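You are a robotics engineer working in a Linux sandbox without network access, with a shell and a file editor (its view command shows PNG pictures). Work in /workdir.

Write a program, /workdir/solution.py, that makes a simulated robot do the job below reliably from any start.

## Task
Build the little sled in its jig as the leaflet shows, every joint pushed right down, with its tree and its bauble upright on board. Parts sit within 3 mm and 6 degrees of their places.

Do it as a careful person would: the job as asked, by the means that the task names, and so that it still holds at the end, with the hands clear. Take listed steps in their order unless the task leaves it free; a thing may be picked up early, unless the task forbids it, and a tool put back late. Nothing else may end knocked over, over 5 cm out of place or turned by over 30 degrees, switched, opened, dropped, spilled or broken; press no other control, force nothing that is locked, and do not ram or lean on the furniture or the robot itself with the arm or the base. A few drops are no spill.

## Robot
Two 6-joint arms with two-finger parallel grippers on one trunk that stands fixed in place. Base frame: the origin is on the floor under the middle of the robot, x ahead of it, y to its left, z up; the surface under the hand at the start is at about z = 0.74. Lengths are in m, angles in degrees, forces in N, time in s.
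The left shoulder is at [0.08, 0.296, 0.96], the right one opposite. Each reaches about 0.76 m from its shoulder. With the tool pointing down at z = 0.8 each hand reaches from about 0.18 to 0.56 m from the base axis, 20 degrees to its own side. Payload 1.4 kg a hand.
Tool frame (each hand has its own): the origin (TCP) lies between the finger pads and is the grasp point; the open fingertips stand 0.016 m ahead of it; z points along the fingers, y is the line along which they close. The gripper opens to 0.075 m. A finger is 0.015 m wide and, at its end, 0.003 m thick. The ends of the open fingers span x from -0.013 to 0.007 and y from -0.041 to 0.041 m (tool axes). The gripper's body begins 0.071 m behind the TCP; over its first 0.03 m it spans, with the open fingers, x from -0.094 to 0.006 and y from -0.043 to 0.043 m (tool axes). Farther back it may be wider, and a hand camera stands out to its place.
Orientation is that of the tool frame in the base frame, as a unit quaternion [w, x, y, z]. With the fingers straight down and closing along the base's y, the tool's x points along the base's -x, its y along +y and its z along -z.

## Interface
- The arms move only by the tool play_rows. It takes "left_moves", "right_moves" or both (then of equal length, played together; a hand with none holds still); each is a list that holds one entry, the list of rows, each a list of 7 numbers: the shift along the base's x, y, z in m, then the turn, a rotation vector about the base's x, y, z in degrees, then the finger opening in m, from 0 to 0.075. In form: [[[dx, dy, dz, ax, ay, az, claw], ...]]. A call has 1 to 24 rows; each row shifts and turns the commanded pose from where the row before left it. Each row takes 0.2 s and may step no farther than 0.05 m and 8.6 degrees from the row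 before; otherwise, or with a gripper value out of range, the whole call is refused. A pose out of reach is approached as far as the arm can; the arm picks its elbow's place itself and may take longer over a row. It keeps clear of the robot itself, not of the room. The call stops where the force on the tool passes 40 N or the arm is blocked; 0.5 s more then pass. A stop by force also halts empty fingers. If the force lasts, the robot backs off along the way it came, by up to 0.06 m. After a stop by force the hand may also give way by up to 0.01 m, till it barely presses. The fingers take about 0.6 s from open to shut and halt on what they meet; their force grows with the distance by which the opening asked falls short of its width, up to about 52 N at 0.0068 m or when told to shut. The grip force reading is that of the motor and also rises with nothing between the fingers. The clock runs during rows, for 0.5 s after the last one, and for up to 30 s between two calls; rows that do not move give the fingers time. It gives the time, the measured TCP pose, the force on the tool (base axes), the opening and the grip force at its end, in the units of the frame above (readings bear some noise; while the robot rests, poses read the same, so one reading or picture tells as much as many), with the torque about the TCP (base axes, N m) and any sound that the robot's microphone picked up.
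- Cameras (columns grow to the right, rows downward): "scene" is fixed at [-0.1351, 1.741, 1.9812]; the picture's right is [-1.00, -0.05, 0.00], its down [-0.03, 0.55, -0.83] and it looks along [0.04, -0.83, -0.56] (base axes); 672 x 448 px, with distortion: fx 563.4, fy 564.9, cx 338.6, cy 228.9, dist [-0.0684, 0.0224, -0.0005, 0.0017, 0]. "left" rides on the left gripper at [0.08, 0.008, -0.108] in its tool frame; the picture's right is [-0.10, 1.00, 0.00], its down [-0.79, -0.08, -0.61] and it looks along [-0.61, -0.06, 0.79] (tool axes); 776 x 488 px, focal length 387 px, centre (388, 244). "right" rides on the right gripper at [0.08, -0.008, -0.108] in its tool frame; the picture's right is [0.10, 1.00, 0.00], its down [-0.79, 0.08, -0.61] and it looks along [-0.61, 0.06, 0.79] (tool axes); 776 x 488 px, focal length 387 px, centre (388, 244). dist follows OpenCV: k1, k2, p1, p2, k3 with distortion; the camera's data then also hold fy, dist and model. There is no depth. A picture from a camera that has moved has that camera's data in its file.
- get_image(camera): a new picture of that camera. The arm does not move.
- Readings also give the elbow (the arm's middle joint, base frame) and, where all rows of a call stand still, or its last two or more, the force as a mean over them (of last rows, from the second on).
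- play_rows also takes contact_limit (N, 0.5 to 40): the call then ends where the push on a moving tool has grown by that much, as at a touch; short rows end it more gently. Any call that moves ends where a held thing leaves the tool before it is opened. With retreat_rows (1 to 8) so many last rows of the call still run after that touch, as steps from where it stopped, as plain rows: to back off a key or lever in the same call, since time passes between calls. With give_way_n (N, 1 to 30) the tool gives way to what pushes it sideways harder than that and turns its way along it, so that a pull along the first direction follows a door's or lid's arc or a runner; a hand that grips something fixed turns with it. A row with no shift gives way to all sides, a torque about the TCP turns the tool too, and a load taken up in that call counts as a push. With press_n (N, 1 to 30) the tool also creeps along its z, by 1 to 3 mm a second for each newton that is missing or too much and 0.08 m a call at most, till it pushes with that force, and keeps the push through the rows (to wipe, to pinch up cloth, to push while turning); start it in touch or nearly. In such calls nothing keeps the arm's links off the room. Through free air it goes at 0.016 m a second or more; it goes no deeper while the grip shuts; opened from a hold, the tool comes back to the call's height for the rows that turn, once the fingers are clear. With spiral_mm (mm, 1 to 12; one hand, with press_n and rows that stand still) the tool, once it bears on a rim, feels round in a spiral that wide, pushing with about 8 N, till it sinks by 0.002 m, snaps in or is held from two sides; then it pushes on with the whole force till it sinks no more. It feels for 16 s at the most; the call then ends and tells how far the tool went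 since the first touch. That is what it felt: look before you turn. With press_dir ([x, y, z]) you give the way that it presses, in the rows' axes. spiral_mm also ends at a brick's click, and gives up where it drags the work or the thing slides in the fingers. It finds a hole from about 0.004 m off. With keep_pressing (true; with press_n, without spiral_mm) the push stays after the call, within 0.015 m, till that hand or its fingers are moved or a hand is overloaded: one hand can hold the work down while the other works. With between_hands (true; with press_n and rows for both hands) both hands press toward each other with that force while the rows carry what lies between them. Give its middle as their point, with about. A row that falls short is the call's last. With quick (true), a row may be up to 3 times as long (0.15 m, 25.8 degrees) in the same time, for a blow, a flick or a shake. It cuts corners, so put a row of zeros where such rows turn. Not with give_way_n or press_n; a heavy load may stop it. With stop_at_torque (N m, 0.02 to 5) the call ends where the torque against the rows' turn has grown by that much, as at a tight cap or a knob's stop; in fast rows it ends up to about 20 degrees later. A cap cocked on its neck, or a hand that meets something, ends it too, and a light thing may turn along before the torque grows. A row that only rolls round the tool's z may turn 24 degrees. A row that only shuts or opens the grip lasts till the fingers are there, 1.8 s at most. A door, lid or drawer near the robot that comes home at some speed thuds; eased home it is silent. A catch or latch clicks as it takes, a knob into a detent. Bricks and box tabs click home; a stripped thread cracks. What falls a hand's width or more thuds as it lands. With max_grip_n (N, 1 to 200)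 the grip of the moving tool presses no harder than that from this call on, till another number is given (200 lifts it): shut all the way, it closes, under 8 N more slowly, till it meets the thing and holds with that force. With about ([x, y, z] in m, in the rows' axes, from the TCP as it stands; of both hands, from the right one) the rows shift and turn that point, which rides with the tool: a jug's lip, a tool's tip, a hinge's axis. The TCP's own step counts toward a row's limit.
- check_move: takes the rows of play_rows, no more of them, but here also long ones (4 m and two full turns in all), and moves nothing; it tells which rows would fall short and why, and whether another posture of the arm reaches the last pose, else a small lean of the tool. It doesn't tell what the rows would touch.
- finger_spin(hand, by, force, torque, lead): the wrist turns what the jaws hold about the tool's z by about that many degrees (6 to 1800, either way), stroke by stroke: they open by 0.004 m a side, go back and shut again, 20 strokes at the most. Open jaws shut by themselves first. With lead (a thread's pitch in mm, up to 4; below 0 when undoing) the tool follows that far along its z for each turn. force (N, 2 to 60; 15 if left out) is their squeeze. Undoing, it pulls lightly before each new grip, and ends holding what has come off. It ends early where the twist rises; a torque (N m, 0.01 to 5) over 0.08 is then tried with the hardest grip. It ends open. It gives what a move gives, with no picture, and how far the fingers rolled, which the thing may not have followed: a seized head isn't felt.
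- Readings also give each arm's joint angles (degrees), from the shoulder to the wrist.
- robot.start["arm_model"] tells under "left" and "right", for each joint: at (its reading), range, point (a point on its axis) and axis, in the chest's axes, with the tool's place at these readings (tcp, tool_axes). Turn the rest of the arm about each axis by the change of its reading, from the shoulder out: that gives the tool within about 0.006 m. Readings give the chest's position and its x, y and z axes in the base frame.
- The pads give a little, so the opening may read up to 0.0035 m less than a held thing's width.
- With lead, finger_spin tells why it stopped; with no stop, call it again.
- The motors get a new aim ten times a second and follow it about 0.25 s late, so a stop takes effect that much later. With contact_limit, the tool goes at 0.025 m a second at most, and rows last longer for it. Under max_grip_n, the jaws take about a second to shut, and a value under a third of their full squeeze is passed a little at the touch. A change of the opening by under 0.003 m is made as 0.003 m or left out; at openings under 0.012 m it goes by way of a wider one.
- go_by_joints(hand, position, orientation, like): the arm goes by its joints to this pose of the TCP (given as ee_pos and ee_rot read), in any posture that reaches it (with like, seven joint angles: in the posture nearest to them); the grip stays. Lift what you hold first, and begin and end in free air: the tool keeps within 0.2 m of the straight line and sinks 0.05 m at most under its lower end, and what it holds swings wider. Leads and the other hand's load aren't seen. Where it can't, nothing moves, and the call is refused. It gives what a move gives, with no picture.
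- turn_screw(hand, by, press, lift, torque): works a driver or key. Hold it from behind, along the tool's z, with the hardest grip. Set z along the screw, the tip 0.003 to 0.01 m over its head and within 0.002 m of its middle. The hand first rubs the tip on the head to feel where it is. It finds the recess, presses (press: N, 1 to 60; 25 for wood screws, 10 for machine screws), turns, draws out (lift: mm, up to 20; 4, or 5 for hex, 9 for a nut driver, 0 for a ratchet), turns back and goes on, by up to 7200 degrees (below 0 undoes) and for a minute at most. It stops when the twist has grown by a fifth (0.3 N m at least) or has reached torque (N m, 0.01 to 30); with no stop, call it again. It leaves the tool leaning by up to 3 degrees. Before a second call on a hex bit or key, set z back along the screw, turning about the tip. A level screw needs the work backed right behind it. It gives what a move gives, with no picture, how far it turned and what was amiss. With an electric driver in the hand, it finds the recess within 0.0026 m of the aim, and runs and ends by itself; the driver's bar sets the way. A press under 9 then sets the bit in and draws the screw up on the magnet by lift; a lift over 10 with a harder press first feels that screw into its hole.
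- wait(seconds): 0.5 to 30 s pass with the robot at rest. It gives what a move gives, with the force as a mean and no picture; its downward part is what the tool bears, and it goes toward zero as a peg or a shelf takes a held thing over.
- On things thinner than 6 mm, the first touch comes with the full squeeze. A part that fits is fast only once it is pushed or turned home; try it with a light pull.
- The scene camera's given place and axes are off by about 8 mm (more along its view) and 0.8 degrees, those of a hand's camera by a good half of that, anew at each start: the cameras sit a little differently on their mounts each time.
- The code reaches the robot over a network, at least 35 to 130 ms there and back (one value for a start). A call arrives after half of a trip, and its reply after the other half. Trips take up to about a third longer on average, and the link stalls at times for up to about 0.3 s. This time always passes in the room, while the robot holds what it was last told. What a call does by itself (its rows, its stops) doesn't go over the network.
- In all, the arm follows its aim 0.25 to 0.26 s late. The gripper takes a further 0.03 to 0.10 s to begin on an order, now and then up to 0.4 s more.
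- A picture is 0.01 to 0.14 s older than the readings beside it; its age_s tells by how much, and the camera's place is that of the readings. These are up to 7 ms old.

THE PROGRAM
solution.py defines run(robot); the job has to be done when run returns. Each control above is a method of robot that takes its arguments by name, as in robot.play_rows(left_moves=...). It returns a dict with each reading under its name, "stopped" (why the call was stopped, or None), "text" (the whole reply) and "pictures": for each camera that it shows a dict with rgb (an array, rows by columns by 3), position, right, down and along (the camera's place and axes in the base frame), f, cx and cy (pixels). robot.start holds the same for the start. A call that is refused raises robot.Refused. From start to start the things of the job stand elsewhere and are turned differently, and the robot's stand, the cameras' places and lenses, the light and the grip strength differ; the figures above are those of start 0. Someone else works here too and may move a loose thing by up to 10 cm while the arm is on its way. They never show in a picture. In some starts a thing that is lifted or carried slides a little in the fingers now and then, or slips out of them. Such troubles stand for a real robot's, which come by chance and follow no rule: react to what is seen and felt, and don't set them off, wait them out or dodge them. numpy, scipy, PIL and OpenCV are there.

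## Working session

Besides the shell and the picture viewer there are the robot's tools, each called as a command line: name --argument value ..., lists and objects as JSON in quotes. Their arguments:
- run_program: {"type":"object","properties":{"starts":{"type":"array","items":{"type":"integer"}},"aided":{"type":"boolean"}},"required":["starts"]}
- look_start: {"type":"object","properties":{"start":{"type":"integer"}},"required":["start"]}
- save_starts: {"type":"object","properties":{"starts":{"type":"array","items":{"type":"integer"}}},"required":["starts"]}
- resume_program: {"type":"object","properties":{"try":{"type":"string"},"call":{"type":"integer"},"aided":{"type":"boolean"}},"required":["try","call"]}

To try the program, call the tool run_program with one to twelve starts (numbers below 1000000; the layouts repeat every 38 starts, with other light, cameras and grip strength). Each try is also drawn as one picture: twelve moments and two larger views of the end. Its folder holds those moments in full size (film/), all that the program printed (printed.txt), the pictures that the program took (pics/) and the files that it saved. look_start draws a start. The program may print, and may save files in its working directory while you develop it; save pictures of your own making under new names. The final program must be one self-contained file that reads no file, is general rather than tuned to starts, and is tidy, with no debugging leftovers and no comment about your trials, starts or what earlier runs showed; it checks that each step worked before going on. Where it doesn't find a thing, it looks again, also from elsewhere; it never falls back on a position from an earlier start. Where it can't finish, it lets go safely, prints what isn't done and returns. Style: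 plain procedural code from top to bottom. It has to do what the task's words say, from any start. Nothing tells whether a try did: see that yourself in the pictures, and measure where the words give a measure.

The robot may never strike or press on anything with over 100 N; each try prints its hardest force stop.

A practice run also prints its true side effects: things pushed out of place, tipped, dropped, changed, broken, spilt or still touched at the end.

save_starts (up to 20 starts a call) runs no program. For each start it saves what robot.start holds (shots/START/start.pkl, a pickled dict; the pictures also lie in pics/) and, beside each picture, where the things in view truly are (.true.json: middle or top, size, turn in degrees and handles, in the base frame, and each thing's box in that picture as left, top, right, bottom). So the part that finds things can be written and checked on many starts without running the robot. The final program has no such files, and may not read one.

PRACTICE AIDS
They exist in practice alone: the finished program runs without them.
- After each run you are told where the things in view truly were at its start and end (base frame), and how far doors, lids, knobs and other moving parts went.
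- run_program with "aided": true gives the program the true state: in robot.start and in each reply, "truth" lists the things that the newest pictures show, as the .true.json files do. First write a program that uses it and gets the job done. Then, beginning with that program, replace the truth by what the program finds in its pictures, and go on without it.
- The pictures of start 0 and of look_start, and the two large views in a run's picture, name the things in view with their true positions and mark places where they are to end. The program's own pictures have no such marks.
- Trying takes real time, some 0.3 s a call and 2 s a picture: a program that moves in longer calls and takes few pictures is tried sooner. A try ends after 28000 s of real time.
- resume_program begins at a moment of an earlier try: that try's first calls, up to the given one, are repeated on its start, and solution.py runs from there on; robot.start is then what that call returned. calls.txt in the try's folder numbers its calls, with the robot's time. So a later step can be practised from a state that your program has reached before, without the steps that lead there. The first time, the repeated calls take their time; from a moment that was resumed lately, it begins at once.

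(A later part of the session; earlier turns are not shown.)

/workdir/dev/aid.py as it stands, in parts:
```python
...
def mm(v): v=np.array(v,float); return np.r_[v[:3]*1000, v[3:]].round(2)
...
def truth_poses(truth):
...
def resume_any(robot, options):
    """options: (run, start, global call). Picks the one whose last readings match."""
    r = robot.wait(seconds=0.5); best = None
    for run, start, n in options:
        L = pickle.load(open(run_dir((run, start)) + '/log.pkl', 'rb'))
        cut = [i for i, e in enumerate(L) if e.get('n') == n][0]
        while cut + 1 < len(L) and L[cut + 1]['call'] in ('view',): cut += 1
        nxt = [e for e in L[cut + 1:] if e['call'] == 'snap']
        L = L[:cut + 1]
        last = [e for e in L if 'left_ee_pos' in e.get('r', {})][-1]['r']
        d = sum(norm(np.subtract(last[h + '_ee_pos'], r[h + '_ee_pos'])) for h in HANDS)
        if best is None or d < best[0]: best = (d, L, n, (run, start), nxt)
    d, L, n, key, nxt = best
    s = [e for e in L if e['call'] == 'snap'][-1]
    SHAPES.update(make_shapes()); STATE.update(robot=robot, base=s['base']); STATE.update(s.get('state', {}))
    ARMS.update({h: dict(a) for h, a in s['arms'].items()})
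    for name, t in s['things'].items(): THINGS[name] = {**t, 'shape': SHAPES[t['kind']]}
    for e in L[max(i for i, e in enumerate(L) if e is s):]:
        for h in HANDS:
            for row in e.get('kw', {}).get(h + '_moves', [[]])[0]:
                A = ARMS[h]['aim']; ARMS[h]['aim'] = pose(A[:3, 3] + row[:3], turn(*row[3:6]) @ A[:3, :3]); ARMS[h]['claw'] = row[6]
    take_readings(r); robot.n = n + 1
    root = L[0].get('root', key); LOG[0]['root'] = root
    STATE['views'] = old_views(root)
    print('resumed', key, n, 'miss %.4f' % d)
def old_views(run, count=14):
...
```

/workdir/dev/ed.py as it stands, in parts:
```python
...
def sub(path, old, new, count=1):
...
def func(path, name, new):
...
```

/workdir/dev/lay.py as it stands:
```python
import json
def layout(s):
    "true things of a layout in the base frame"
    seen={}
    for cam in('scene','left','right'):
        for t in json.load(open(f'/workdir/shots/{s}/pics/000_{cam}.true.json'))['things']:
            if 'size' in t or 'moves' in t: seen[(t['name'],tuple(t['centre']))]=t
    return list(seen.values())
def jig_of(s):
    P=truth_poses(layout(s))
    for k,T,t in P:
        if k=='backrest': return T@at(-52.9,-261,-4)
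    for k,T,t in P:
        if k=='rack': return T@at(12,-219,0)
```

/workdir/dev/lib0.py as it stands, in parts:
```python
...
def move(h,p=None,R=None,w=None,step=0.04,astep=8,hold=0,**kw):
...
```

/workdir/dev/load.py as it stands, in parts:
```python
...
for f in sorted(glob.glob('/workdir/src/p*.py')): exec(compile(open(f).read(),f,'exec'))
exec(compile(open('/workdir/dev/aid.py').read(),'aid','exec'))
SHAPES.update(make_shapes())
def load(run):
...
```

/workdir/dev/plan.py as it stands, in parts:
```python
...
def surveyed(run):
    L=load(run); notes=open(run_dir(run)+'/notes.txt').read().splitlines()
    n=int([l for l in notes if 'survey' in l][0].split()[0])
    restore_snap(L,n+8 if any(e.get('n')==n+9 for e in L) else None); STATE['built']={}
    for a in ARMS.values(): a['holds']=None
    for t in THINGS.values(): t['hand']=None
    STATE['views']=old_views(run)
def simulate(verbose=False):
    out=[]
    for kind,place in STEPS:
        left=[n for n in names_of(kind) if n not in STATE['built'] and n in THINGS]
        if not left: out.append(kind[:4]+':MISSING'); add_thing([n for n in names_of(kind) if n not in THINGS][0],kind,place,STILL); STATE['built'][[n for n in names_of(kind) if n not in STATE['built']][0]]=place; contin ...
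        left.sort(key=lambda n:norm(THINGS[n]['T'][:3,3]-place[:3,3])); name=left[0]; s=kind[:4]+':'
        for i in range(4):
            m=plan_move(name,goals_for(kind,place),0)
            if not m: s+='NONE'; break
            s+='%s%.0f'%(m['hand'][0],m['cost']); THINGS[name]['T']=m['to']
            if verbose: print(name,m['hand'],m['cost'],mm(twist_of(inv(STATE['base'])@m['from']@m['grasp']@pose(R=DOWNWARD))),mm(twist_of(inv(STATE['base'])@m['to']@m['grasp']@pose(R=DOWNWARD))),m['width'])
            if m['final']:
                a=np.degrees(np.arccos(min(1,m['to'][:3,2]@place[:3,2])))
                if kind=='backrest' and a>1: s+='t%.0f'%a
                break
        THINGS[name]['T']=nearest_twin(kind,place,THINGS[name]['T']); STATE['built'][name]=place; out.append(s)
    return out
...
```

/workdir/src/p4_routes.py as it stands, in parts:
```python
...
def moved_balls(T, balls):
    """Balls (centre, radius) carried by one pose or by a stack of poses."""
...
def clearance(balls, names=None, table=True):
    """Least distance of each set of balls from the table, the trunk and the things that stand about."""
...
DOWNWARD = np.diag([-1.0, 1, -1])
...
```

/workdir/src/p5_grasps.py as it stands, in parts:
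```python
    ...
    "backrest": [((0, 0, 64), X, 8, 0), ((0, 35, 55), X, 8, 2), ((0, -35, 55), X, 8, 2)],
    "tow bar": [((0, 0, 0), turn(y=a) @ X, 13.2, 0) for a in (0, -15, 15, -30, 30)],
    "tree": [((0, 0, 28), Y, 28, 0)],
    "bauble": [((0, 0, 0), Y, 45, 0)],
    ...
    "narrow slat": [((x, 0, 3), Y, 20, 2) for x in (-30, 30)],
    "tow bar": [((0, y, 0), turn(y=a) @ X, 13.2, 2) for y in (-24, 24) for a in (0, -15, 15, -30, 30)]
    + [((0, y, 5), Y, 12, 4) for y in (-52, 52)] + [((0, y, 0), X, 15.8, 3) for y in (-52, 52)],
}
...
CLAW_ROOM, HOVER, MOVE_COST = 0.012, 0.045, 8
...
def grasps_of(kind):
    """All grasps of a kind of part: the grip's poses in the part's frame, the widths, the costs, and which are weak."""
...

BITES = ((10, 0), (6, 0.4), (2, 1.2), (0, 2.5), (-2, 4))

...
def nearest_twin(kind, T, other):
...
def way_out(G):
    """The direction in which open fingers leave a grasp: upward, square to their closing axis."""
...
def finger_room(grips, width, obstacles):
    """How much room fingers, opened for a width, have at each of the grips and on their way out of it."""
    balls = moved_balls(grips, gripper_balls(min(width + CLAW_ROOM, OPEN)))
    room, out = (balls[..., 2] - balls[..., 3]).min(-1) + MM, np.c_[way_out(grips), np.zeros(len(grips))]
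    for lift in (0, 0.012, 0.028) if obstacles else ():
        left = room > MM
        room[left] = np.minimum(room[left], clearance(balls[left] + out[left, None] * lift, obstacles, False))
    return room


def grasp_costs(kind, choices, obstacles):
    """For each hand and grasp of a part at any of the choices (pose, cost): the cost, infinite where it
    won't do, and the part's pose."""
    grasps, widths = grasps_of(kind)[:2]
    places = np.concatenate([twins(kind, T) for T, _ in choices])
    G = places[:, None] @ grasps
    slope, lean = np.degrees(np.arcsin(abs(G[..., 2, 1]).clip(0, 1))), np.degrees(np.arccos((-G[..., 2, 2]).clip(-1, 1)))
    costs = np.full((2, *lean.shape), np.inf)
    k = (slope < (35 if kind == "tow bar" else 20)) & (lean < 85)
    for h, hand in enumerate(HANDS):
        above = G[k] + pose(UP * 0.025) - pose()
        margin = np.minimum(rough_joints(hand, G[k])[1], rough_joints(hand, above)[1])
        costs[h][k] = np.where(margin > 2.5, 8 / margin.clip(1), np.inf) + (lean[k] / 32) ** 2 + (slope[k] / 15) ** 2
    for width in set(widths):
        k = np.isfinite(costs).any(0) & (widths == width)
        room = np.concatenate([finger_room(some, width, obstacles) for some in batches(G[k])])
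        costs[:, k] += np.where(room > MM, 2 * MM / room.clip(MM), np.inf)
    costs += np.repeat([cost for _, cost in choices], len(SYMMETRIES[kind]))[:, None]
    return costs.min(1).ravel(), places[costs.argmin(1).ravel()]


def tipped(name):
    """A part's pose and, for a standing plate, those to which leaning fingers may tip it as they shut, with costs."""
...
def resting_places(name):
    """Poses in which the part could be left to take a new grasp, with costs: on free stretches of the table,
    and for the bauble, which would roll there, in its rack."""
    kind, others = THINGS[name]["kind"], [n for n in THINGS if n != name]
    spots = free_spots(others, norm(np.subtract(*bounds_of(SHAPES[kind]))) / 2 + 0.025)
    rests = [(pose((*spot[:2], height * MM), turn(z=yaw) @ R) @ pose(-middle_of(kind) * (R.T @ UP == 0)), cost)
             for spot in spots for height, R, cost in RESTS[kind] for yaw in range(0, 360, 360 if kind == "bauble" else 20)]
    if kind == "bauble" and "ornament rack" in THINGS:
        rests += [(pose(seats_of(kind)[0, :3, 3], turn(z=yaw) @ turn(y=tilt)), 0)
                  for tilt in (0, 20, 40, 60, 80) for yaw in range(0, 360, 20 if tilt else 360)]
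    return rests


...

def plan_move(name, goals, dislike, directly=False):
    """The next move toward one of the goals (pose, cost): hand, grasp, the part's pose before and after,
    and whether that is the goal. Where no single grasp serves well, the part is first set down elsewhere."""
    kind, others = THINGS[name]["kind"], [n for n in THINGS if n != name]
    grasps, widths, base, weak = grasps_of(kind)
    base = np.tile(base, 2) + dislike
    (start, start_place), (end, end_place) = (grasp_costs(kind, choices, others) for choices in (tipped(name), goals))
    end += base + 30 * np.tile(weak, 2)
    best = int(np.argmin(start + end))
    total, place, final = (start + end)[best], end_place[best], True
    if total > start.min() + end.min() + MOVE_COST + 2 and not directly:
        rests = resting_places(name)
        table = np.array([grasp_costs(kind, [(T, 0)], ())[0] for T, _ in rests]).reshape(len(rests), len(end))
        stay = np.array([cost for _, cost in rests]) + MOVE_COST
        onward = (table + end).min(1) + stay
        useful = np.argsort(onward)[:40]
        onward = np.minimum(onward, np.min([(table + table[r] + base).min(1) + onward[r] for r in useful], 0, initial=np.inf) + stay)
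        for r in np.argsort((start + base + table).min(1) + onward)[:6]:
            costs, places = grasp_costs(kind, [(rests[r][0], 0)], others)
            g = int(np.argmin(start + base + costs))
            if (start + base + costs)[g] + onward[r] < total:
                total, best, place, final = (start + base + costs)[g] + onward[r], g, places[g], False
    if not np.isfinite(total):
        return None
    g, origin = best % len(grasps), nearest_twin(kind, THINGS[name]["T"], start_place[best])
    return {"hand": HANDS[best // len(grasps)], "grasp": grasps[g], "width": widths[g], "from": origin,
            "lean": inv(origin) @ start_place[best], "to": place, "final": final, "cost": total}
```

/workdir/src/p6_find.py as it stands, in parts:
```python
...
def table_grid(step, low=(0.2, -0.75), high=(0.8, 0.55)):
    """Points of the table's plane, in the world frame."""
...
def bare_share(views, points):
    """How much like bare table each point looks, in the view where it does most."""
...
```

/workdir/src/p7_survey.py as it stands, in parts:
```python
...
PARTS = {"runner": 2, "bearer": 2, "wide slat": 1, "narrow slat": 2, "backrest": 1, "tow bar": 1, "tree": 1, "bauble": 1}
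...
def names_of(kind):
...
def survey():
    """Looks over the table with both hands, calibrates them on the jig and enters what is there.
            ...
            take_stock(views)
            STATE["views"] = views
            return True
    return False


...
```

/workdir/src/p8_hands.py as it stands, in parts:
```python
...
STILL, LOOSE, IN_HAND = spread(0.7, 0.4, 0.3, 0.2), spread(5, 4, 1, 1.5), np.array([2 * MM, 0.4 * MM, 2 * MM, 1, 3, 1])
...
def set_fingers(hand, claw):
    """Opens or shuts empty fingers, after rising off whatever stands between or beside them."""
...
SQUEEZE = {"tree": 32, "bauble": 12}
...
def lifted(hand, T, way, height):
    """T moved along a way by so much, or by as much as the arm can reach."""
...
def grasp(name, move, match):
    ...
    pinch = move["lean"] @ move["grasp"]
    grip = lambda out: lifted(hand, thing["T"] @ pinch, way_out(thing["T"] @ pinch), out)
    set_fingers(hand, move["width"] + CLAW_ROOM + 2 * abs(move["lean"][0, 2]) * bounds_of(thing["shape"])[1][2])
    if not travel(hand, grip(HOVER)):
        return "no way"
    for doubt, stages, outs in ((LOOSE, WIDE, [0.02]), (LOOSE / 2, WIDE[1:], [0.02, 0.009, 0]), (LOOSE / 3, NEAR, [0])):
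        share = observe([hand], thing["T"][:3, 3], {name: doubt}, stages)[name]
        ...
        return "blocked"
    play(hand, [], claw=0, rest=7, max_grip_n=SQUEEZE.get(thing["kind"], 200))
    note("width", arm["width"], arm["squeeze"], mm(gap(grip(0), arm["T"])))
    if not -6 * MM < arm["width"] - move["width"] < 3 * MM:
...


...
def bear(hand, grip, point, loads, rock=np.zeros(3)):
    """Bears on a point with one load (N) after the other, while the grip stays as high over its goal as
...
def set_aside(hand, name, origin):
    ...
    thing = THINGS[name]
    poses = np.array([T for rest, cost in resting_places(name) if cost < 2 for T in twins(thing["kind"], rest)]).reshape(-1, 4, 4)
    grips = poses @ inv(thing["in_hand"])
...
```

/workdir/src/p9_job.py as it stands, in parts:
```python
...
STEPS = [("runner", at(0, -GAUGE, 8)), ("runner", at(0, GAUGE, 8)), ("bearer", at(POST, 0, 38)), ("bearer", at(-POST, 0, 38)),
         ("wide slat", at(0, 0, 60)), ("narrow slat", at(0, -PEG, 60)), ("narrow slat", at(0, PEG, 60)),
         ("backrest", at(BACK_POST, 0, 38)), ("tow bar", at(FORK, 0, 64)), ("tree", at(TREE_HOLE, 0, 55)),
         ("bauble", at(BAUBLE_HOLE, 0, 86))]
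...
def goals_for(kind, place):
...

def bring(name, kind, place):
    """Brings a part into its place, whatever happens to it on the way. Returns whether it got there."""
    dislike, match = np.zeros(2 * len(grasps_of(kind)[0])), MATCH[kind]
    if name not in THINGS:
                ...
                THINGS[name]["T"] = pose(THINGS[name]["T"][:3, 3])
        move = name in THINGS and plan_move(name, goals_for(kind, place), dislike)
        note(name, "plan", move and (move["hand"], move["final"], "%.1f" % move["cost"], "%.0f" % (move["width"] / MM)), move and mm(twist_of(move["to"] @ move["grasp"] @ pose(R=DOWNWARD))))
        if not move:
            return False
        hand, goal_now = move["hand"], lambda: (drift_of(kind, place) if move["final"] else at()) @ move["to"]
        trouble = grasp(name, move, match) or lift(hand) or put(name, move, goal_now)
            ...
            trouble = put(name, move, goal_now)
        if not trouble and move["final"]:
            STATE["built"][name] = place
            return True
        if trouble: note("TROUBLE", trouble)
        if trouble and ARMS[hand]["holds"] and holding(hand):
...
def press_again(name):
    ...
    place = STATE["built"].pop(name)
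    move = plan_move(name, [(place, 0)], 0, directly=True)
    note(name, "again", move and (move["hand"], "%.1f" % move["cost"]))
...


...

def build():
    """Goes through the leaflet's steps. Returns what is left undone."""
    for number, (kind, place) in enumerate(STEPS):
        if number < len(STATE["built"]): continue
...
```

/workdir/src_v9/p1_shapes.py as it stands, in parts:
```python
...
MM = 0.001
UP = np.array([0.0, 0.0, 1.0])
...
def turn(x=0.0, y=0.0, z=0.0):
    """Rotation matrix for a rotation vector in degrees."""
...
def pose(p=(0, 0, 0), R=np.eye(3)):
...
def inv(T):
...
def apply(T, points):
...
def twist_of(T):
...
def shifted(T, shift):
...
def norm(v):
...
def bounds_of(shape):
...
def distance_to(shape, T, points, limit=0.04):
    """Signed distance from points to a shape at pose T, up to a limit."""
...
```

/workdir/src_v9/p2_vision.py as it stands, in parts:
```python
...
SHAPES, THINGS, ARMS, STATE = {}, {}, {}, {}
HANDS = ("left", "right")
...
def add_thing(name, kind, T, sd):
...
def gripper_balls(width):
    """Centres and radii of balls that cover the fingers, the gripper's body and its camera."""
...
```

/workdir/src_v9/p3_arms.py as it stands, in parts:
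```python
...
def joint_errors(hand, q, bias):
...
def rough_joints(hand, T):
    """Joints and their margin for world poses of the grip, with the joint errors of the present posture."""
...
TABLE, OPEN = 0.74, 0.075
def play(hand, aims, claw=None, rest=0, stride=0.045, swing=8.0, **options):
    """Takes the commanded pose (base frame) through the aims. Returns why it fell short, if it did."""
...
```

```bash
cd /workdir && cat > dev/t72.py <<'E'
exec(open('/workdir/dev/plan.py').read().split("if __name__")[0]); exec(open('/workdir/dev/lay.py').read())
surveyed((50,88)); STATE['base']=pose(-TABLE*UP)
for a in ARMS.values(): a['bias']=a['bias']*0
for s in range(int(sys.argv[1]),38,2):
    THINGS.clear(); out=[]
    for i,(k,T,t) in enumerate(truth_poses(layout(s))):
        if t['tilt']<10 or k=='bauble':
            T=STATE['base']@T
            if k=='bauble' and t['tilt']>10: T=pose((*t['centre'][:2],0.0225))
            add_thing(k+str(i),k,T,STILL)
    for n,t in THINGS.items():
        k=t['kind']
        if k in('rack','runner') or 'slat' in k: continue
        g,w,b,weak=grasps_of(k)
        c=grasp_costs(k,tipped(n),[m for m in THINGS if m!=n])[0]+np.tile(b,2)
        strong=(c+1000*np.tile(weak,2)).min()
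        if strong>6: out.append('%s(%d,%d) %.1f/%.1f n=%d'%(n,*t['T'][:2,3]*1000,c.min(),strong,np.isfinite(c).sum()))
    print(s,*out,flush=True)
E
export OMP_NUM_THREADS=1 OPENBLAS_NUM_THREADS=1; python3 dev/t72.py 0 > /tmp/a.txt 2>&1 & python3 dev/t72.py 1 > /tmp/b.txt 2>&1; wait; cat /tmp/a.txt /tmp/b.txt | sort -n
```

```text
0 tow bar8(672,-61) 10.1/1010.1 n=31
1
2
3
4 bearer3(668,224) 5.9/6.2 n=688 tow bar8(679,-219) 8.3/8.9 n=269
5
6
7 tow bar8(672,24) 8.1/8.3 n=70
8
9
10
11
12 tow bar8(674,69) 9.5/10.2 n=173
13
14 tow bar8(691,-187) 8.9/9.0 n=281
15
16 tow bar8(623,16) 6.8/6.8 n=409
17
18 tow bar8(683,-193) 6.3/6.3 n=64
19
20
21 tow bar8(635,-76) 6.9/8.9 n=227
22
23
24
25
26
27
28
29
30
31
32
33
34
35
36 bearer3(669,176) 6.0/6.3 n=438 tow bar8(698,-116) 6.6/6.6 n=143
37
```

```bash
cd /workdir && cp -r src src_v10 && python3 - <<'E'
exec(open('dev/ed.py').read())
func('p7_survey.py','free_spots','''
def things_room(points, names):
    return np.min([distance_to(THINGS[name]["shape"], THINGS[name]["T"], points + UP * 3 * MM, 0.15) for name in names], 0)


def covered_ground(views):
    """The points of the table's plane that neither look bare nor lie at a known thing, as a search tree."""
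    points = table_grid(0.01, (0.15, -0.8), (0.8, 0.7))
    return cKDTree(points[(bare_share(views, points) < 0.5) & (things_room(points, THINGS) > 0.012)])


def table_room(points, names):
    """How far points of the table are from the named things, from unknown ones and from its edges."""
    return np.minimum(things_room(points, names), STATE["covered"].query(points, 3)[0][:, 2])


def free_spots(others, radius):
    """A few places on the table, well apart and if possible with so much room: for both hands and for each."""
    spots, chosen = table_grid(0.01, (0.24, -0.6), (0.62, 0.5)), []
    room = table_room(spots, others)
    for y in (0, 0.3, -0.3) * 2:
        free = (room > 0.4 * radius) & (cdist(spots, [UP, *chosen]).min(1) > 0.08)
        worth = np.minimum(room / radius, 1) - 3 * norm(spots - apply(STATE["base"], (0.33 + 0.3 * abs(y), y, TABLE)))
        chosen += [spots[free][worth[free].argmax()]] if free.any() else []
    return chosen
''')
sub('p7_survey.py','''            STATE["views"] = views
''','''            STATE.update(views=views, covered=covered_ground(views))
''')
sub('p5_grasps.py','''    if kind == "bauble" and "ornament rack" in THINGS:''','''    outlines = np.array([apply(T, SHAPES[kind]["point"][::12]) * (1, 1, 0) for T, _ in rests])
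    rooms = table_room(outlines.reshape(-1, 3), others).reshape(len(rests), -1).min(1) if rests else ()
    rests = [(T, cost + 0.02 / room) for (T, cost), room in zip(rests, rooms) if room > 0.015]
    if kind == "bauble" and "ornament rack" in THINGS:''')
func('p5_grasps.py','plan_move','''
def grasp_cost(name, without=None):
    """The cost of the easiest grasp of a part as it lies."""
    kind, others = THINGS[name]["kind"], [n for n in THINGS if n not in (name, without)]
    return (grasp_costs(kind, tipped(name), others)[0] + np.tile(grasps_of(kind)[2], 2)).min()


def plan_move(name, goals, dislike, final=None):
    """The next move toward one of the goals (pose, cost): hand, grasp, the part's pose before and after, and
    whether that is the goal. Unless this is laid down, the part is first set down elsewhere where that serves better."""
    kind, others = THINGS[name]["kind"], [n for n in THINGS if n != name]
    grasps, widths, base, weak = grasps_of(kind)
    base = np.tile(base, 2) + dislike
    (start, start_place), (end, end_place) = (grasp_costs(kind, choices, others) for choices in (tipped(name), goals))
    end += base + 30 * np.tile(weak, 2)
    best = int(np.argmin(start + end))
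    total, place, direct = np.inf if final is False else (start + end)[best], end_place[best], True
    if total > start.min() + end.min() + MOVE_COST + 2 and not final:
        rests = resting_places(name)
        table = np.array([grasp_costs(kind, [(T, 0)], ())[0] for T, _ in rests], np.float32).reshape(len(rests), len(end))
        stay = np.array([cost for _, cost in rests]) + MOVE_COST
        onward = (table + end).min(1) + stay
        useful = np.argsort(onward)[:40]
        onward = np.minimum(onward, np.min([(table + (table[r] + base)).min(1) + onward[r] for r in useful], 0, initial=np.inf) + stay)
        for r in np.argsort((start + base + table).min(1) + onward)[:6]:
            costs, places = grasp_costs(kind, [(rests[r][0], 0)], others)
            g = int(np.argmin(start + base + costs))
            if (start + base + costs)[g] + onward[r] < total:
                total, best, place, direct = (start + base + costs)[g] + onward[r], g, places[g], False
    if not np.isfinite(total):
        return None
    g, origin = best % len(grasps), nearest_twin(kind, THINGS[name]["T"], start_place[best])
    return {"hand": HANDS[best // len(grasps)], "grasp": grasps[g], "width": widths[g], "from": origin,
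            "lean": inv(origin) @ start_place[best], "to": place, "final": direct, "cost": total}
''')
sub('p9_job.py','directly=True','True')
sub('p9_job.py','''def bring(name, kind, place):
    """Brings a part into its place, whatever happens to it on the way. Returns whether it got there."""
''','''def make_way(name):
    """Moves a loose part that keeps the fingers from this one. Returns whether there was one to move."""
    loose = [n for n in THINGS if THINGS[n]["kind"] in PARTS and n != name and n not in STATE["built"]]
    loose.sort(key=lambda n: norm(THINGS[n]["T"][:3, 3] - THINGS[name]["T"][:3, 3]))
    return any(grasp_cost(name, n) < grasp_cost(name) - 1 and move_aside(n) for n in loose[:3])


def move_aside(name):
    return bring(name, THINGS[name]["kind"], dict(STEPS)[THINGS[name]["kind"]], aside=True)


def bring(name, kind, place, aside=False):
    """Brings a part into its place, or only aside, whatever happens to it on the way. Returns whether it got there."""
''')
sub('p9_job.py','''plan_move(name, goals_for(kind, place), dislike)
''','''plan_move(name, goals_for(kind, place), dislike, False if aside else None)
''')
sub('p9_job.py','''        if not move:
            return False
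        hand''','''        if not move and name in THINGS and not aside and make_way(name):
            continue
        if not move:
            return False
        hand''')
sub('p9_job.py','''        if not trouble and move["final"]:
            STATE["built"][name] = place
            return True
''','''        if not trouble and (aside or move["final"]):
            STATE["built"].update({} if aside else {name: place})
            return True
''')
sub('p9_job.py','''def build():
    """Goes through the leaflet's steps. Returns what is left undone."""
''','''def hemmed_in():
    """The parts that the growing sled would put out of reach."""
    steps = [(name, place) for name, (_, place) in zip((n for kind in PARTS for n in names_of(kind)), STEPS) if name in THINGS]
    before, names = {name: (THINGS[name]["T"], grasp_cost(name)) for name, _ in steps}, []
    for name, place in steps:
        names += [name] * bool(grasp_cost(name) > before[name][1] + MOVE_COST)
        THINGS[name]["T"] = place
    for name, (T, _) in before.items():
        THINGS[name]["T"] = T
    return names


def build():
    """Goes through the leaflet's steps. Returns what is left undone."""
    for name in hemmed_in() if not STATE["built"] else ():
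        move_aside(name)
''')
sub('p8_hands.py','if cost < 2 for T','if cost < 3 for T')
s=open('dev/plan.py').read()
s=s.replace("STATE['views']=old_views(run)","STATE['views']=old_views(run); STATE['covered']=covered_ground(STATE['views'])")
s=s.replace("""    out=[]
    for kind,place in STEPS:""","""    out=[]
    for name in hemmed_in():
        kind=THINGS[name]['kind']; m=plan_move(name,goals_for(kind,dict(STEPS)[kind]),0,False)
        out.append('ASIDE %s %s'%(name,m and '%s%.0f'%(m['hand'][0],m['cost'])))
        if m: THINGS[name]['T']=m['to']
    for kind,place in STEPS:""")
open('dev/plan.py','w').write(s)
s=open('dev/aid.py').read()
s=s.replace("STATE['views'] = old_views(root)","STATE['views'] = old_views(root); STATE['covered'] = covered_ground(STATE['views'])")
open('dev/aid.py','w').write(s)
E
python3 build.py dev/aid.py exp/e8.py; export OMP_NUM_THREADS=1 OPENBLAS_NUM_THREADS=1; python3 dev/t66.py 49:48 "bearer 2" > /tmp/a.txt 2>&1 & python3 dev/plan.py 50:88 > /tmp/b.txt 2>&1; wait; tail -n 6 /tmp/a.txt; cat /tmp/b.txt
```

```text
2330 lines
undefined: []
unused: 
goal 988 best 0.8 left w 0.008 weak 0.0
spots [array([280.,   0.]), array([610., 210.]), array([ 550., -370.]), array([280.,  80.]), array([610., 290.]), array([ 570., -290.])]
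bearer 2 left 26.831288203068766 [285.34 342.52 757.96   0.27  -0.12 -85.67] [262.53  96.02 758.    -0.     0.   -70.17] 0.022
bearer 2 left 26.671170236625567 [262.53  96.02 758.    -0.     0.   -70.17] [262.53  96.02 758.    -0.     0.   -70.17] 0.022
bearer 2 left 26.671170236625567 [262.53  96.02 758.    -0.     0.   -70.17] [262.53  96.02 758.    -0.     0.   -70.17] 0.022
407MB
50:88 L12 [525.  73.   1.] runn:l3 runn:l2 bear:l5 bear:l1 wide:r5 narr:l3 narr:r8 back:l16t12 tow :NONE tree:r3 baub:r5 92s 329MB
```

```bash
cd /workdir && python3 - <<'E'
exec(open('dev/ed.py').read())
sub('p5_grasps.py','''def plan_move(''','''def cheapest_way(start, table, stay, end, base):
    """The cheapest way over one or two rests, from the costs of each grasp at the start, at each rest and at the end.
    Returns its cost and the numbers of its rests."""
    onward = (table + end).min(1) + stay
    last = np.argsort(onward)[:30]
    links = [(table + (table[r] + base)).min(1) + onward[r] + stay for r in last]
    totals = (table + (start + base)).min(1) + np.array([onward, *links])
    i, first = np.unravel_index(totals.argmin(), totals.shape)
    return totals[i, first], [first, last[i - 1]] if i else [first]


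def plan_move(''')
s=open('src/p5_grasps.py').read()
a=s.index("    if total > start.min() + end.min() + MOVE_COST + 2 and not final:"); b=s.index("    if not np.isfinite(total):")
s=s[:a]+'''    rests = resting_places(name) if total > start.min() + end.min() + MOVE_COST + 2 and not final else []
    table, checked = np.array([grasp_costs(kind, [(T, 0)], ())[0] for T, _ in rests]), {}
    for _ in range(40 if rests else 0):
        cost, way = cheapest_way(start, table, np.array([cost for _, cost in rests]) + MOVE_COST, end, base)
        if cost < total and way[0] in checked and way[-1] in checked:
            best = int(np.argmin(start + base + table[way[0]]))
            total, place, direct = cost, checked[way[0]][best], False
        if cost >= total:
            break
        for r in set(way) - set(checked):
            table[r], checked[r] = grasp_costs(kind, [(rests[r][0], 0)], others)
'''+s[b:]
open('src/p5_grasps.py','w').write(s)
E
cat > dev/t73.py <<'E'
exec(open('/workdir/dev/plan.py').read().split("if __name__")[0])
surveyed((50,88)); name='tow bar'; kind=name; g,w,b,weak=grasps_of(kind)
for h in HANDS: print(h,(ARMS[h]['bias']*np.r_[[1000]*6,[1]*21]).round(1))
def show(tag,c):
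    c=c+np.tile(b,2); i=np.argmin(c); print(tag,np.isfinite(c).sum(),'best %.1f'%c[i],HANDS[i//len(g)],'w',w[i%len(g)],'weak',weak[i%len(g)])
for o in THINGS:
    if o!=name: show(o,grasp_costs(kind,tipped(name),[o])[0])
c,p=grasp_costs(kind,tipped(name),())
for i in np.argsort(c)[:8]:
    G=p[i]@g[i%len(g)]; h=HANDS[i//len(g)]; print(h,c[i].round(1),mm(twist_of(inv(STATE['base'])@G@pose(R=DOWNWARD))),rough_joints(h,G)[0].round(1), (joint_errors(h,ARMS[h]['joints'],ARMS[h]['bias'])).round(1))
print(pickle.load(open('/workdir/shots/10/start.pkl','rb'))['arm_model']['left'])
E
export OMP_NUM_THREADS=1 OPENBLAS_NUM_THREADS=1; python3 dev/t66.py 49:48 "bearer 2" > /tmp/a.txt 2>&1 & python3 dev/t73.py > /tmp/b.txt 2>&1; wait; tail -n 5 /tmp/a.txt; cat /tmp/b.txt
```

```text
goal 988 best 0.8 left w 0.008 weak 0.0
spots [array([280.,   0.]), array([610., 210.]), array([ 550., -370.]), array([280.,  80.]), array([610., 290.]), array([ 570., -290.])]
bearer 2 left 28.093811905803264 [285.34 342.52 757.96  -0.12  -0.27  94.33] [ 283.08  -23.51  758.      0.     -0.   -110.17] 0.022
bearer 2 right 12.758941735009708 [312.48 -11.93 760.31   4.4   24.74 -19.85] [504.32  76.08 812.61  -0.1  -65.    -0.15] 0.008
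408MB
left [ -4.2 -13.3   3.6  -4.8   0.9  -1.6  -0.2  -1.7   2.3   0.6   1.2   0.1  -0.2   0.4   0.7   0.   -0.    0.    0.3   0.    0.    0.    0.    0.   -0.    0.   -0. ]
right [ 3.2 -5.  -3.1 -3.9 -5.4 -6.  -0.1 -1.3  0.8  0.7  0.1 -0.1  0.4 -1.1  0.1 -0.   0.1 -0.1  0.1  0.  -0.   0.  -0.  -0.  -0.   0.   0. ]
jig 9 best 10.5 left w 0.012 weak 1.0
leaflet 24 best 9.8 left w 0.012 weak 1.0
rack 19 best 9.8 left w 0.012 weak 1.0
ornament rack 24 best 9.8 left w 0.012 weak 1.0
wide slat 24 best 9.8 left w 0.012 weak 1.0
narrow slat 1 24 best 9.8 left w 0.012 weak 1.0
narrow slat 2 24 best 9.8 left w 0.012 weak 1.0
slat rest 24 best 9.8 left w 0.012 weak 1.0
runner 1 24 best 9.8 left w 0.012 weak 1.0
runner 2 13 best 9.8 left w 0.012 weak 1.0
backrest 24 best 9.8 left w 0.012 weak 1.0
bearer 1 24 best 9.8 left w 0.012 weak 1.0
bearer 2 24 best 9.8 left w 0.012 weak 1.0
bauble 24 best 9.8 left w 0.012 weak 1.0
tree 24 best 9.8 left w 0.012 weak 1.0
left 2.6 [649.3   20.72 764.95  -8.66 -44.75 -20.93] [-24.9  72.4 -42.8  15.8   1.1  -4.6] [ 0.6  1.   0.1 -0.2  0.4  0.6]
left 2.6 [649.3   20.72 764.95  -8.66 -44.75 -20.93] [-24.9  72.4 -42.8  15.8   1.1  -4.6] [ 0.6  1.   0.1 -0.2  0.4  0.6]
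left 2.7 [644.7   22.6  759.92  -8.66 -44.75 -20.93] [-25.   71.2 -39.2  13.3   1.1  -4.6] [ 0.6  1.   0.1 -0.2  0.4  0.6]
left 2.7 [644.7   22.6  759.92  -8.66 -44.75 -20.93] [-25.   71.2 -39.2  13.3   1.1  -4.6] [ 0.6  1.   0.1 -0.2  0.4  0.6]
left 2.8 [688.38 117.1  765.07  -8.66 -44.75 -20.93] [-14.5  74.6 -47.5  18.5  -6.2   3. ] [ 0.6  1.   0.1 -0.2  0.4  0.6]
left 2.8 [688.38 117.1  765.07  -8.66 -44.75 -20.93] [-14.5  74.6 -47.5  18.5  -6.2   3. ] [ 0.6  1.   0.1 -0.2  0.4  0.6]
left 2.8 [683.78 118.98 760.04  -8.66 -44.75 -20.93] [-14.4  73.2 -43.4  15.9  -6.2   3.1] [ 0.6  1.   0.1 -0.2  0.4  0.6]
left 2.8 [683.78 118.98 760.04  -8.66 -44.75 -20.93] [-14.4  73.2 -43.4  15.9  -6.2   3.1] [ 0.6  1.   0.1 -0.2  0.4  0.6]
{'at': [20.67, 20.09, 0.0, 85.87, 74.03, 90.1, 20.65], 'range': [[-148.0, 173.0], [-88.0, 118.0], [0.0, 0.0], [2.0, 175.0], [-88.0, 88.0], [2.0, 178.0], [-118.0, 118.0]], 'point': [[0.06, 0.3, -0.0409], [0.0787, 0.2929, 0.0], [0.0787, 0.2929, 0.0], [0.1636, 0.2609, 0.2479], [0.3994, 0.1719, 0.2383], [0.4364, 0.158, 0.1643], [0.3994, 0.172, 0.129]], 'axis': [[0.0, 0.0, -1.0], [0.353, 0.9356, 0.0], [0.0, 0.0, 0.0], [0.353, 0.9356, 0.0], [0.353, 0.9356, 0.0], [0.9356, -0.353, 0.0002], [-0.0008, -0.0015, 1.0]], 'slides': [False, False, False, False, False, False, False], 'tcp': [0.3555, 0.1722, -0.0021], 'tool_axes': [[-1.0, 0.0003, -0.0008], [0.0003, 1.0, 0.0015], [0.0008, 0.0015, -1.0]]}
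```

```bash
cd /workdir && cat src/p2_vision.py
```

```text
# ---------------------------------------------------------------- what the program knows
# THINGS: name -> kind, world pose "T", its uncertainty "sd", and for a held thing "hand" and its
# pose "in_hand". ARMS: hand -> arm model, calibration, last readings and the grip's world pose "T".

SHAPES, THINGS, ARMS, STATE = {}, {}, {}, {}
HANDS = ("left", "right")


def other_than(hand):
    return HANDS[1 - HANDS.index(hand)]


def add_thing(name, kind, T, sd):
    THINGS[name] = {"kind": kind, "shape": SHAPES[kind], "T": T, "sd": sd, "hand": None}


def place_of(name):
    thing = THINGS[name]
    return ARMS[thing["hand"]]["T"] @ thing["in_hand"] if thing["hand"] else thing["T"]


# ---------------------------------------------------------------- the gripper, in its own frame
# The origin lies between the pads, 16 mm behind the middle of the fingertips; the axes are the tool's.

FINGER_Z = np.array([16, 10.5, 2, -6, -14, -20.6, -27, -37.8, -47, -62])
FINGER_THICKNESS = np.array([2.8, 4.1, 5.55, 6.95, 8.85, 11.65, 14.2, 18.75, 22.85, 26])


def finger_back(z):
    return -5 - (16 - z) * 0.933


def finger_shape(width):
    """The fingers' edges that the hand's own camera sees against the background."""
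    rows = []
    for s in (-1, 1):
        y, inward = s * width / MM / 2, np.array([0, -s, 0])
        rows += edge_rows((5, y, 16), (-5, y, 16), inward, UP, RIDGE, BLACK, BLACK, 1)
        rows += edge_rows((-5, y, 16), (finger_back(-4), y, -4), inward, (-0.73, 0, 0.68), RIDGE, BLACK, BLACK, 1)
        outer = np.c_[np.full(8, 5), y + s * FINGER_THICKNESS[:8], FINGER_Z[:8]]
        for a, b in zip(outer, outer[1:]):
            rows += edge_rows(a, b, (1, 0, 0), -inward, RIDGE, BLACK, BLACK, 1)
        rows += edge_rows((5, y, 16), outer[0], (1, 0, 0), UP, RIDGE, BLACK, BLACK, 0.5)
    return make_shape(rows)


def gripper_balls(width):
    """Centres and radii of balls that cover the fingers, the gripper's body and its camera."""
    balls = []
    for z in (14.5, 11, 7, 2, -3, -9, -16, -24, -33, -43, -54):
        r = np.interp(-z, -FINGER_Z, FINGER_THICKNESS) / 2
        back = finger_back(z) + 0.4 * r - 2
        for x in np.linspace(7 - r, back, int((7 - r - back) / max(r * 1.3, 3.5)) + 2):
            balls += [(x, s * (width / MM / 2 + r), z, r) for s in (-1, 1)]
    reach = max(33, width / MM / 2 + 20)
    balls += [(x, y, z, 12) for x in np.linspace(-84, -4, 6) for y in np.linspace(-reach, reach, 7) for z in (-76, -92)]
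    balls += [(-44, 0, z, 36) for z in (-115, -140, -165, -190)]
    balls += [(x, 0, -118, 9) for x in range(0, 80, 12)] + [(86, y, -117, 17) for y in (-16, 0, 16)]
    return np.array(balls) * MM


# ---------------------------------------------------------------- pictures

def pixels(view, points):
    return points[..., :2] / points[..., 2:].clip(0.005) * view["f"] + view["centre"]


def camera_of(view):
    """World pose of the camera; the view follows its arm's pose while that arm has not moved."""
    return view["T"] @ ARMS[view["hand"]]["camera"]


def mask_fingers(view, margin=4):
    to_camera, mask = inv(ARMS[view["hand"]]["camera"]), np.zeros(view["rgb"].shape[:2], np.uint8)
    for s in (-1, 1):
        y = s * view["width"] / MM / 2
        for i in range(len(FINGER_Z) - 1):
            corners = [(x, y + s * t, FINGER_Z[k]) for k in (i, i + 1)
                       for x, t in ((5, 0), (5, FINGER_THICKNESS[k]), (finger_back(FINGER_Z[k]), min(FINGER_Z[k], 0) / 15))]
            uv = pixels(view, apply(to_camera, np.array(corners) * MM))
            cv2.fillConvexPoly(mask, cv2.convexHull(uv.round().astype(np.int32)), 1)
    base = pixels(view, apply(to_camera, np.array([(5, -70, -52), (5, 70, -52), (5, 70, -90), (5, -70, -90)]) * MM))
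    cv2.fillConvexPoly(mask, base.round().astype(np.int32), 1)
    view["free"] = cv2.dilate(mask, np.ones((2 * margin + 1, 2 * margin + 1), np.uint8)) == 0


def make_view(hand, picture):
    arm = ARMS[hand]
    view = {"hand": hand, "rgb": picture["rgb"], "f": picture["f"], "T": arm["T"], "width": arm["width"],
            "centre": np.array([picture["cx"], picture["cy"]]) - 0.5, "joints": arm["joints"],
            "other": ARMS[other_than(hand)]["T"],
            "smooth": cv2.GaussianBlur(np.sqrt(picture["rgb"].astype(np.float32) / 255), (0, 0), 0.7)}
    mask_fingers(view)
    return view


def ball_outline(radius, centre, count=90):
    """The rim of a ball (or of a stack of them) as a camera sees it: points, directions and outward normals."""
    centre, a = centre[..., None, :], np.linspace(0, 2 * np.pi, count, endpoint=False)[:, None]
    sight, ratio = unit(centre), (radius / norm(centre)[..., None]).clip(0, 0.9)
    u = unit(np.cross(sight, (0, 1, 0)))
    out = np.cos(a) * u + np.sin(a) * np.cross(sight, u)
    return centre - sight * radius * ratio + out * radius * np.sqrt(1 - ratio ** 2), np.cross(sight, out), out


def visible_edges(view, shape, T, blockers=(), masked=True):
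    """The edge points in view of a shape at T (camera frame): points, picture normals, brighter side."""
    P, R = apply(T, shape["point"]), T[:3, :3]
    a, b, along = shape["a"] @ R.T, shape["b"] @ R.T, shape["along"] @ R.T
    sees_a, sees_b = (a * P).sum(1) < 0, (b * P).sum(1) < 0
    keep = np.choose(shape["kind"], [sees_a | sees_b, sees_a & sees_b, sees_a ^ sees_b])
    both, tone = sees_a & sees_b, TONE[shape["finish"]]
    rise = np.where(both, tone[:, 1] - tone[:, 0], 0.47 - np.where(sees_a, tone[:, 0], tone[:, 1]))
    toward = np.where(both[:, None], b - a, a + b) * (np.sign(rise) * (abs(rise) > 0.15))[:, None]
    P, along, toward = P[keep], along[keep], toward[keep]
    if "ball" in shape:
        P, along, toward = ball_outline(shape["ball"], T[:3, 3])
    k = np.flatnonzero(P[:, 2] > 0.03)
    uv, size = pixels(view, P[k]), np.array(view["free"].shape[::-1])
    k = k[((uv > 3) & (uv < size - 4)).all(1)]
    if masked:
        uv = pixels(view, P[k]).round().astype(int)
        k = k[view["free"][uv[:, 1], uv[:, 0]]]
    for other, T_other in [(shape, T), *blockers]:
        k = k[~hidden_by(other, T_other, P[k])] if len(k) else k
    k = k[norm(np.cross(unit(P[k]), along[k])) > 0.25]
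    P, uv = P[k], pixels(view, P[k])
    normal = unit(pixels(view, P + along[k] * MM) - uv)[:, ::-1] * (-1, 1)
    return P, normal, np.sign(((pixels(view, P + toward[k] * MM) - uv) * normal).sum(1))


def edge_peaks(view, uv, normal, brighter, reach, keep=5):
    """Offsets (px) and strengths (0 to 1) of the strongest edges along each normal."""
    s, profile = np.arange(-reach - 1, reach + 1.1, 0.5), 0
    for aside in (-1.5, 0, 1.5):
        q = (uv[:, None] + aside * normal[:, None, ::-1] * (1, -1) + s[:, None] * normal[:, None]).astype(np.float32)
        profile = profile + cv2.remap(view["smooth"], q[..., 0], q[..., 1], cv2.INTER_LINEAR,
                                      borderMode=cv2.BORDER_REPLICATE) / 3
    step = profile[:, 2:] - profile[:, :-2]
    slope = norm(step)
    before, here, after = slope[:, :-2], slope[:, 1:-1], slope[:, 2:]
    strength = ((here >= after) & (here > before)) * np.clip((here - 0.008) / 0.03, 0, 1)
    strength *= np.where(step[:, 1:-1, 0] * brighter[:, None] < 0, 0.15, 1)
    offset = s[2:-2] + 0.25 * ((before - after) / np.minimum(before - 2 * here + after, -1e-9)).clip(-1, 1)
    best = np.argsort(-strength * (1 + here), 1)[:, :keep]
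    return np.take_along_axis(offset, best, 1), np.take_along_axis(strength, best, 1)


def pixel_rows(view, P, normal, frame):
    """How far each edge point moves along its normal per twist (m, degrees) of a frame (camera axes)."""
    g = np.c_[normal, -(normal * P[:, :2]).sum(1) / P[:, 2]] * (view["f"] / P[:, 2:])
    return np.c_[g @ frame[:3, :3], np.radians(np.cross(P - frame[:3, 3], g) @ frame[:3, :3])]


def solve_edges(rows, offset, strength, prior, so_far, widths):
    """The twists that draw the edge points onto the peaks: step, inlier weights, information."""
    step = np.zeros(len(prior))
    for width in widths:
        pull = strength * np.exp(-0.5 * ((offset - (rows @ step)[:, None]) / width) ** 2)
        total = pull.sum(1)
        target, weight = (pull * offset).sum(1) / (total + 1e-12), total / (total + 0.15)
        weighted = rows.T * (weight / (8 * width ** 2))
        information = weighted @ rows
        step = np.linalg.solve(information + prior, weighted @ target - prior @ so_far)
    return step, np.minimum(total * 1.5, 1), information


WIDE = ((26, (12, 10, 8, 8)), (16, (7, 6, 5, 4)), (10, (4, 3, 2.5, 2)), (5, (1.5, 1.2, 1, 1)), (3, (1, 0.8, 0.8)))
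NEAR, FINE = WIDE[2:], WIDE[3:]


def fit_camera_mount(hand, views):
    """Places the camera on its gripper from the outline of the fingers."""
    arm, so_far, prior = ARMS[hand], np.zeros(6), np.diag(spread(4, 0.4) ** -2)
    for reach, widths in WIDE[:1] + WIDE:
        rows, peaks, T = [], [], inv(arm["camera"])
        for view in views:
            P, normal, brighter = visible_edges(view, finger_shape(view["width"]), T, masked=False)
            rows.append(-pixel_rows(view, P, normal, np.eye(4)))
            peaks.append(edge_peaks(view, pixels(view, P), normal, brighter, reach))
        step, inlier, _ = solve_edges(np.vstack(rows), *np.concatenate(peaks, 1), prior, so_far, widths)
        arm["camera"], so_far = arm["camera"] @ twist(step), so_far + step
    for view in views:
        mask_fingers(view)
    return inlier.mean()


def edges_in_sight(view, name, places, grips):
    """The edge points of a thing that neither other things nor the other gripper hide."""
    to_camera, other = inv(camera_of(view)), other_than(view["hand"])
    scene = {n: (THINGS[n]["shape"], to_camera @ T) for n, T in places.items()}
    P, normal, brighter = visible_edges(view, *scene[name], [scene[n] for n in scene if n != name])
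    k = ~behind_gripper(other, to_camera @ grips.get(other, view["other"]), P)
    return P[k], normal[k], brighter[k]


def fit(views, names, stages=NEAR):
    """Moves the views and the named things, within their uncertainties, till the edges match the
    pictures. Returns for each thing the share of its edge points that match, and their number."""
    column = [slice(6 * i, 6 * i + 6) for i in range(len(views) + len(names))]
    of_thing, of_hand = dict(zip(names, column[len(views):])), {v["hand"]: c for v, c in zip(views, column)}
    prior = block_diag(*[inv(view["prior"]) for view in views], *[np.diag(THINGS[name]["sd"] ** -2) for name in names])
    so_far, result = np.zeros(len(prior)), {name: (0.0, 0) for name in names}
    for reach, widths in stages:
        rows, peaks, owners = [], [], []
        grips = {view["hand"]: view["T"] for view in views if view["joints"] is ARMS[view["hand"]]["joints"]}
        places = {name: grips.get(t["hand"], ARMS[t["hand"]]["T"]) @ t["in_hand"] if t["hand"] else t["T"]
                  for name, t in THINGS.items()}
        for (view, of_view), name in product(zip(views, column), names):
            P, normal, brighter = edges_in_sight(view, name, places, grips if view["hand"] in grips else {})
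            if len(P) < 5:
                continue
            holder, to_camera, J = THINGS[name]["hand"], inv(camera_of(view)), np.zeros((len(P), len(prior)))
            frame = places[name] @ inv(THINGS[name]["in_hand"]) if holder else pose(places[name][:3, 3])
            J[:, of_thing[name]] = pixel_rows(view, P, normal, to_camera @ frame)
            if holder in of_hand:
                J[:, of_hand[holder]] = J[:, of_thing[name]]
            J[:, of_view] -= pixel_rows(view, P, normal, to_camera @ view["T"])
            rows.append(J)
            peaks.append(edge_peaks(view, pixels(view, P), normal, brighter, reach))
            owners += [name] * len(P)
        if not rows:
            return result
        step, inlier, information = solve_edges(np.vstack(rows), *np.concatenate(peaks, 1), prior, so_far, widths)
        so_far += step
        for view, of_view in zip(views, column):
            view["T"] = view["T"] @ twist(step[of_view])
        for name in names:
            thing, move = THINGS[name], twist(step[of_thing[name]])
            if thing["hand"]:
                thing["in_hand"] = move @ thing["in_hand"]
            else:
                thing["T"] = pose(thing["T"][:3, 3]) @ move @ pose(R=thing["T"][:3, :3])
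    covariance = inv(information + prior)
    for view, of_view in zip(views, column):
        view["covariance"] = covariance[of_view, of_view]
    for name in names:
        mine = inlier[np.array(owners) == name]
        result[name] = (mine.mean() if len(mine) else 0.0, len(mine))
    return result


def behind_gripper(hand, T, points):
    """Which points (camera frame) the gripper at T hides."""
    balls = gripper_balls(ARMS[hand]["width"])
    centres, distance = apply(T, balls[:, :3]), norm(points)[:, None]
    along = np.clip(unit(points) @ centres.T, 0, distance)
    miss = (centres ** 2).sum(1) - 2 * along * (unit(points) @ centres.T) + along ** 2
    return (miss < (balls[:, 3] + 1.2 * MM) ** 2).any(1)
```

```bash
cd /workdir && python3 - <<'E'
exec(open('dev/ed.py').read())
sub('p5_grasps.py','for a in (0, -15, 15, -30, 30)],\n    "tree"','for a in (0, -15, 15)],\n    "tree"')
sub('p5_grasps.py','''    "tow bar": [((0, y, 0), turn(y=a) @ X, 13.2, 2) for y in (-24, 24) for a in (0, -15, 15, -30, 30)]
    + [((0, y, 5), Y, 12, 4) for y in (-52, 52)] + [((0, y, 0), X, 15.8, 3) for y in (-52, 52)],''',
'''    "tow bar": [((0, y, 0), turn(y=a) @ X, 13.2, 1 + abs(y) / 24) for y in (-24, 0, 24) for a in (0, -18, 18, -33, 33, 45)]
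    + [((0, y, 8), Y, 12, 4) for y in (-52, 52)] + [((0, y, 0), X, 15.8, 3) for y in (-52, 52)],''')
sub('p5_grasps.py',', (0, 2.5), (-2, 4))',', (0, 3))')
sub('p5_grasps.py','''    """How much room fingers, opened for a width, have at each of the grips and on their way out of it."""
    balls = moved_balls(grips, gripper_balls(min(width + CLAW_ROOM, OPEN)))
    room, out = (balls[..., 2] - balls[..., 3]).min(-1) + MM, np.c_[way_out(grips), np.zeros(len(grips))]
''','''    """How much room fingers, opened for a width, have at each of the grips and on their way out of it.
    Where they close along a slope, the lower one may scoop along the table."""
    balls = moved_balls(grips, gripper_balls(width))
    room, out = (balls[..., 2] - balls[..., 3]).min(-1) + MM, np.c_[way_out(grips), np.zeros(len(grips))]
    balls = moved_balls(grips, gripper_balls(min(width + CLAW_ROOM, OPEN)))
''')
sub('p5_grasps.py','(35 if kind == "tow bar" else 20)','(50 if kind == "tow bar" else 20)')
sub('p8_hands.py','''    grip = lambda out: lifted(hand, thing["T"] @ pinch, way_out(thing["T"] @ pinch), out)
    set_fingers(hand, move["width"] + CLAW_ROOM + 2 * abs(move["lean"][0, 2]) * bounds_of(thing["shape"])[1][2])
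''','''    set_fingers(hand, move["width"] + CLAW_ROOM + 2 * abs(move["lean"][0, 2]) * bounds_of(thing["shape"])[1][2])
    scoop = max(-clearance(moved_balls(thing["T"] @ pinch, gripper_balls(arm["claw"])), ()), 0)
    grip = lambda out: lifted(hand, shifted(thing["T"] @ pinch, UP * scoop), way_out(thing["T"] @ pinch), out)
''')
sub('p8_hands.py','''    play(hand, [], claw=0, rest=7, max_grip_n=SQUEEZE.get(thing["kind"], 200))
''','''    if scoop:
        bear(hand, arm["T"], arm["T"][:3, 3], [-2.5 * UP])
        play(hand, [], claw=0, rest=7, max_grip_n=7)
    play(hand, [], claw=0, rest=7, max_grip_n=SQUEEZE.get(thing["kind"], 200))
''')
E
python3 build.py dev/aid.py exp/e8.py; export OMP_NUM_THREADS=1 OPENBLAS_NUM_THREADS=1; sed -i 's/print(a,.L%d.%(run\[1\]%38),mm(twist_of(inv(STATE\[.base.\])))\[\[0,1,5\]\].round(),\*simulate()/print(a,"L%d"%(run[1]%38),mm(twist_of(inv(STATE["base"])))[[0,1,5]].round(),*simulate(len(sys.argv)==2)/' dev/plan.py; python3 dev/plan.py 49:38 > /tmp/a.txt 2>&1 & python3 dev/plan.py 50:88 > /tmp/b.txt 2>&1; wait; tail -n 7 /tmp/a.txt; cat /tmp/b.txt
```

```text
2346 lines
undefined: []
unused: 
narrow slat 1 left 5.255052838369428 [ 426.56 -168.01  763.69   -2.36  -39.78   -5.18] [514.4  172.34 810.66   0.04 -40.     0.11] 0.02
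backrest left 10.120082473568958 [524.25 379.02 813.28 -16.29  15.04  92.7 ] [600.72 132.57 846.96 -21.82   9.4   87.57] 0.008
tow bar right 22.436852220304157 [646.16 -16.68 766.48   8.54 -45.05  20.22] [337.05  72.75 767.21  -7.81 -44.54 -18.85] 0.012
tow bar left 1.788802554644596 [ 330.     20.    757.9    -0.     -0.   -109.88] [405.41 130.12 814.    -0.    -0.   -89.88] 0.0132
tree right 7.260812286667685 [ 568.51 -208.02  761.04   27.06   28.43  -84.12] [484.4  127.18 827.23  11.41 -64.3   17.9 ] 0.028
bauble right 5.9467082597789815 [633.2  -76.08 766.29   1.82 -47.52  -0.82] [536.93 128.94 830.24   7.9  -44.53  19.07] 0.045
49:38 L0 [521. 130.   0.] runn:l2 runn:l2 bear:l7 bear:l1 wide:l3 narr:l2 narr:l5 back:l10t8 tow :r22l2 tree:r7 baub:r6 135s 382MB
runner 2 left 2.5532146004295297 [544.78 173.27 782.92  -2.37 -29.95  -8.96] [574.65  34.17 787.2    0.2  -30.     0.76] 0.008
runner 1 left 1.9379291432606518 [552.66 217.27 783.31  -1.59 -20.01  -9.03] [574.51 114.17 787.64   0.14 -20.     0.77] 0.008
bearer 1 left 5.1887736806054745 [492.21 309.44 783.67  -1.82 -24.36  -8.84] [571.19  74.12 817.69   0.17 -25.     0.77] 0.008
bearer 2 left 1.0830069799541127 [389.58 410.73 760.7    0.15  -4.93  -0.62] [472.11  73.29 798.98  -3.89  -3.95 -89.16] 0.008
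wide slat right 4.913014132509366 [ 401.76 -164.03  763.83    6.13  -39.72   17.14] [518.18  73.4  810.66   0.27 -40.     0.75] 0.032
narrow slat 2 left 2.7498561135471755 [ 386.18 -105.83  765.32    2.89  -19.79   17.82] [521.76  31.44 812.4    0.14 -20.     0.77] 0.02
narrow slat 1 right 7.601630233514642 [ 419.33 -221.47  762.25    7.85  -49.46   16.76] [516.38 115.38 809.43   0.34 -50.     0.73] 0.02
backrest left 15.63267145764641 [577.34 297.29 813.56  -6.96   8.14  80.76] [599.55  75.55 846.38 -17.19  -1.69  89.13] 0.008
tow bar left 1.816715504198302 [330.    70.   757.9   -0.    -0.   -69.22] [409.12  71.91 814.    -0.    -0.   -89.22] 0.0132
tree right 3.4845771008921274 [ 660.48 -218.4   772.89    4.68  -35.72   16.45] [493.39  71.88 827.91   6.35 -34.61  20.13] 0.028
bauble right 4.603759544239013 [654.32 -72.75 766.45   8.1  -43.62  25.79] [541.    72.39 830.6    7.25 -39.55  19.93] 0.045
50:88 L12 [525.  73.   1.] ASIDE tow bar l23 runn:l3 runn:l2 bear:l5 bear:l1 wide:r5 narr:l3 narr:r8 back:l16t12 tow :l2 tree:r3 baub:r5 99s 333MB
```

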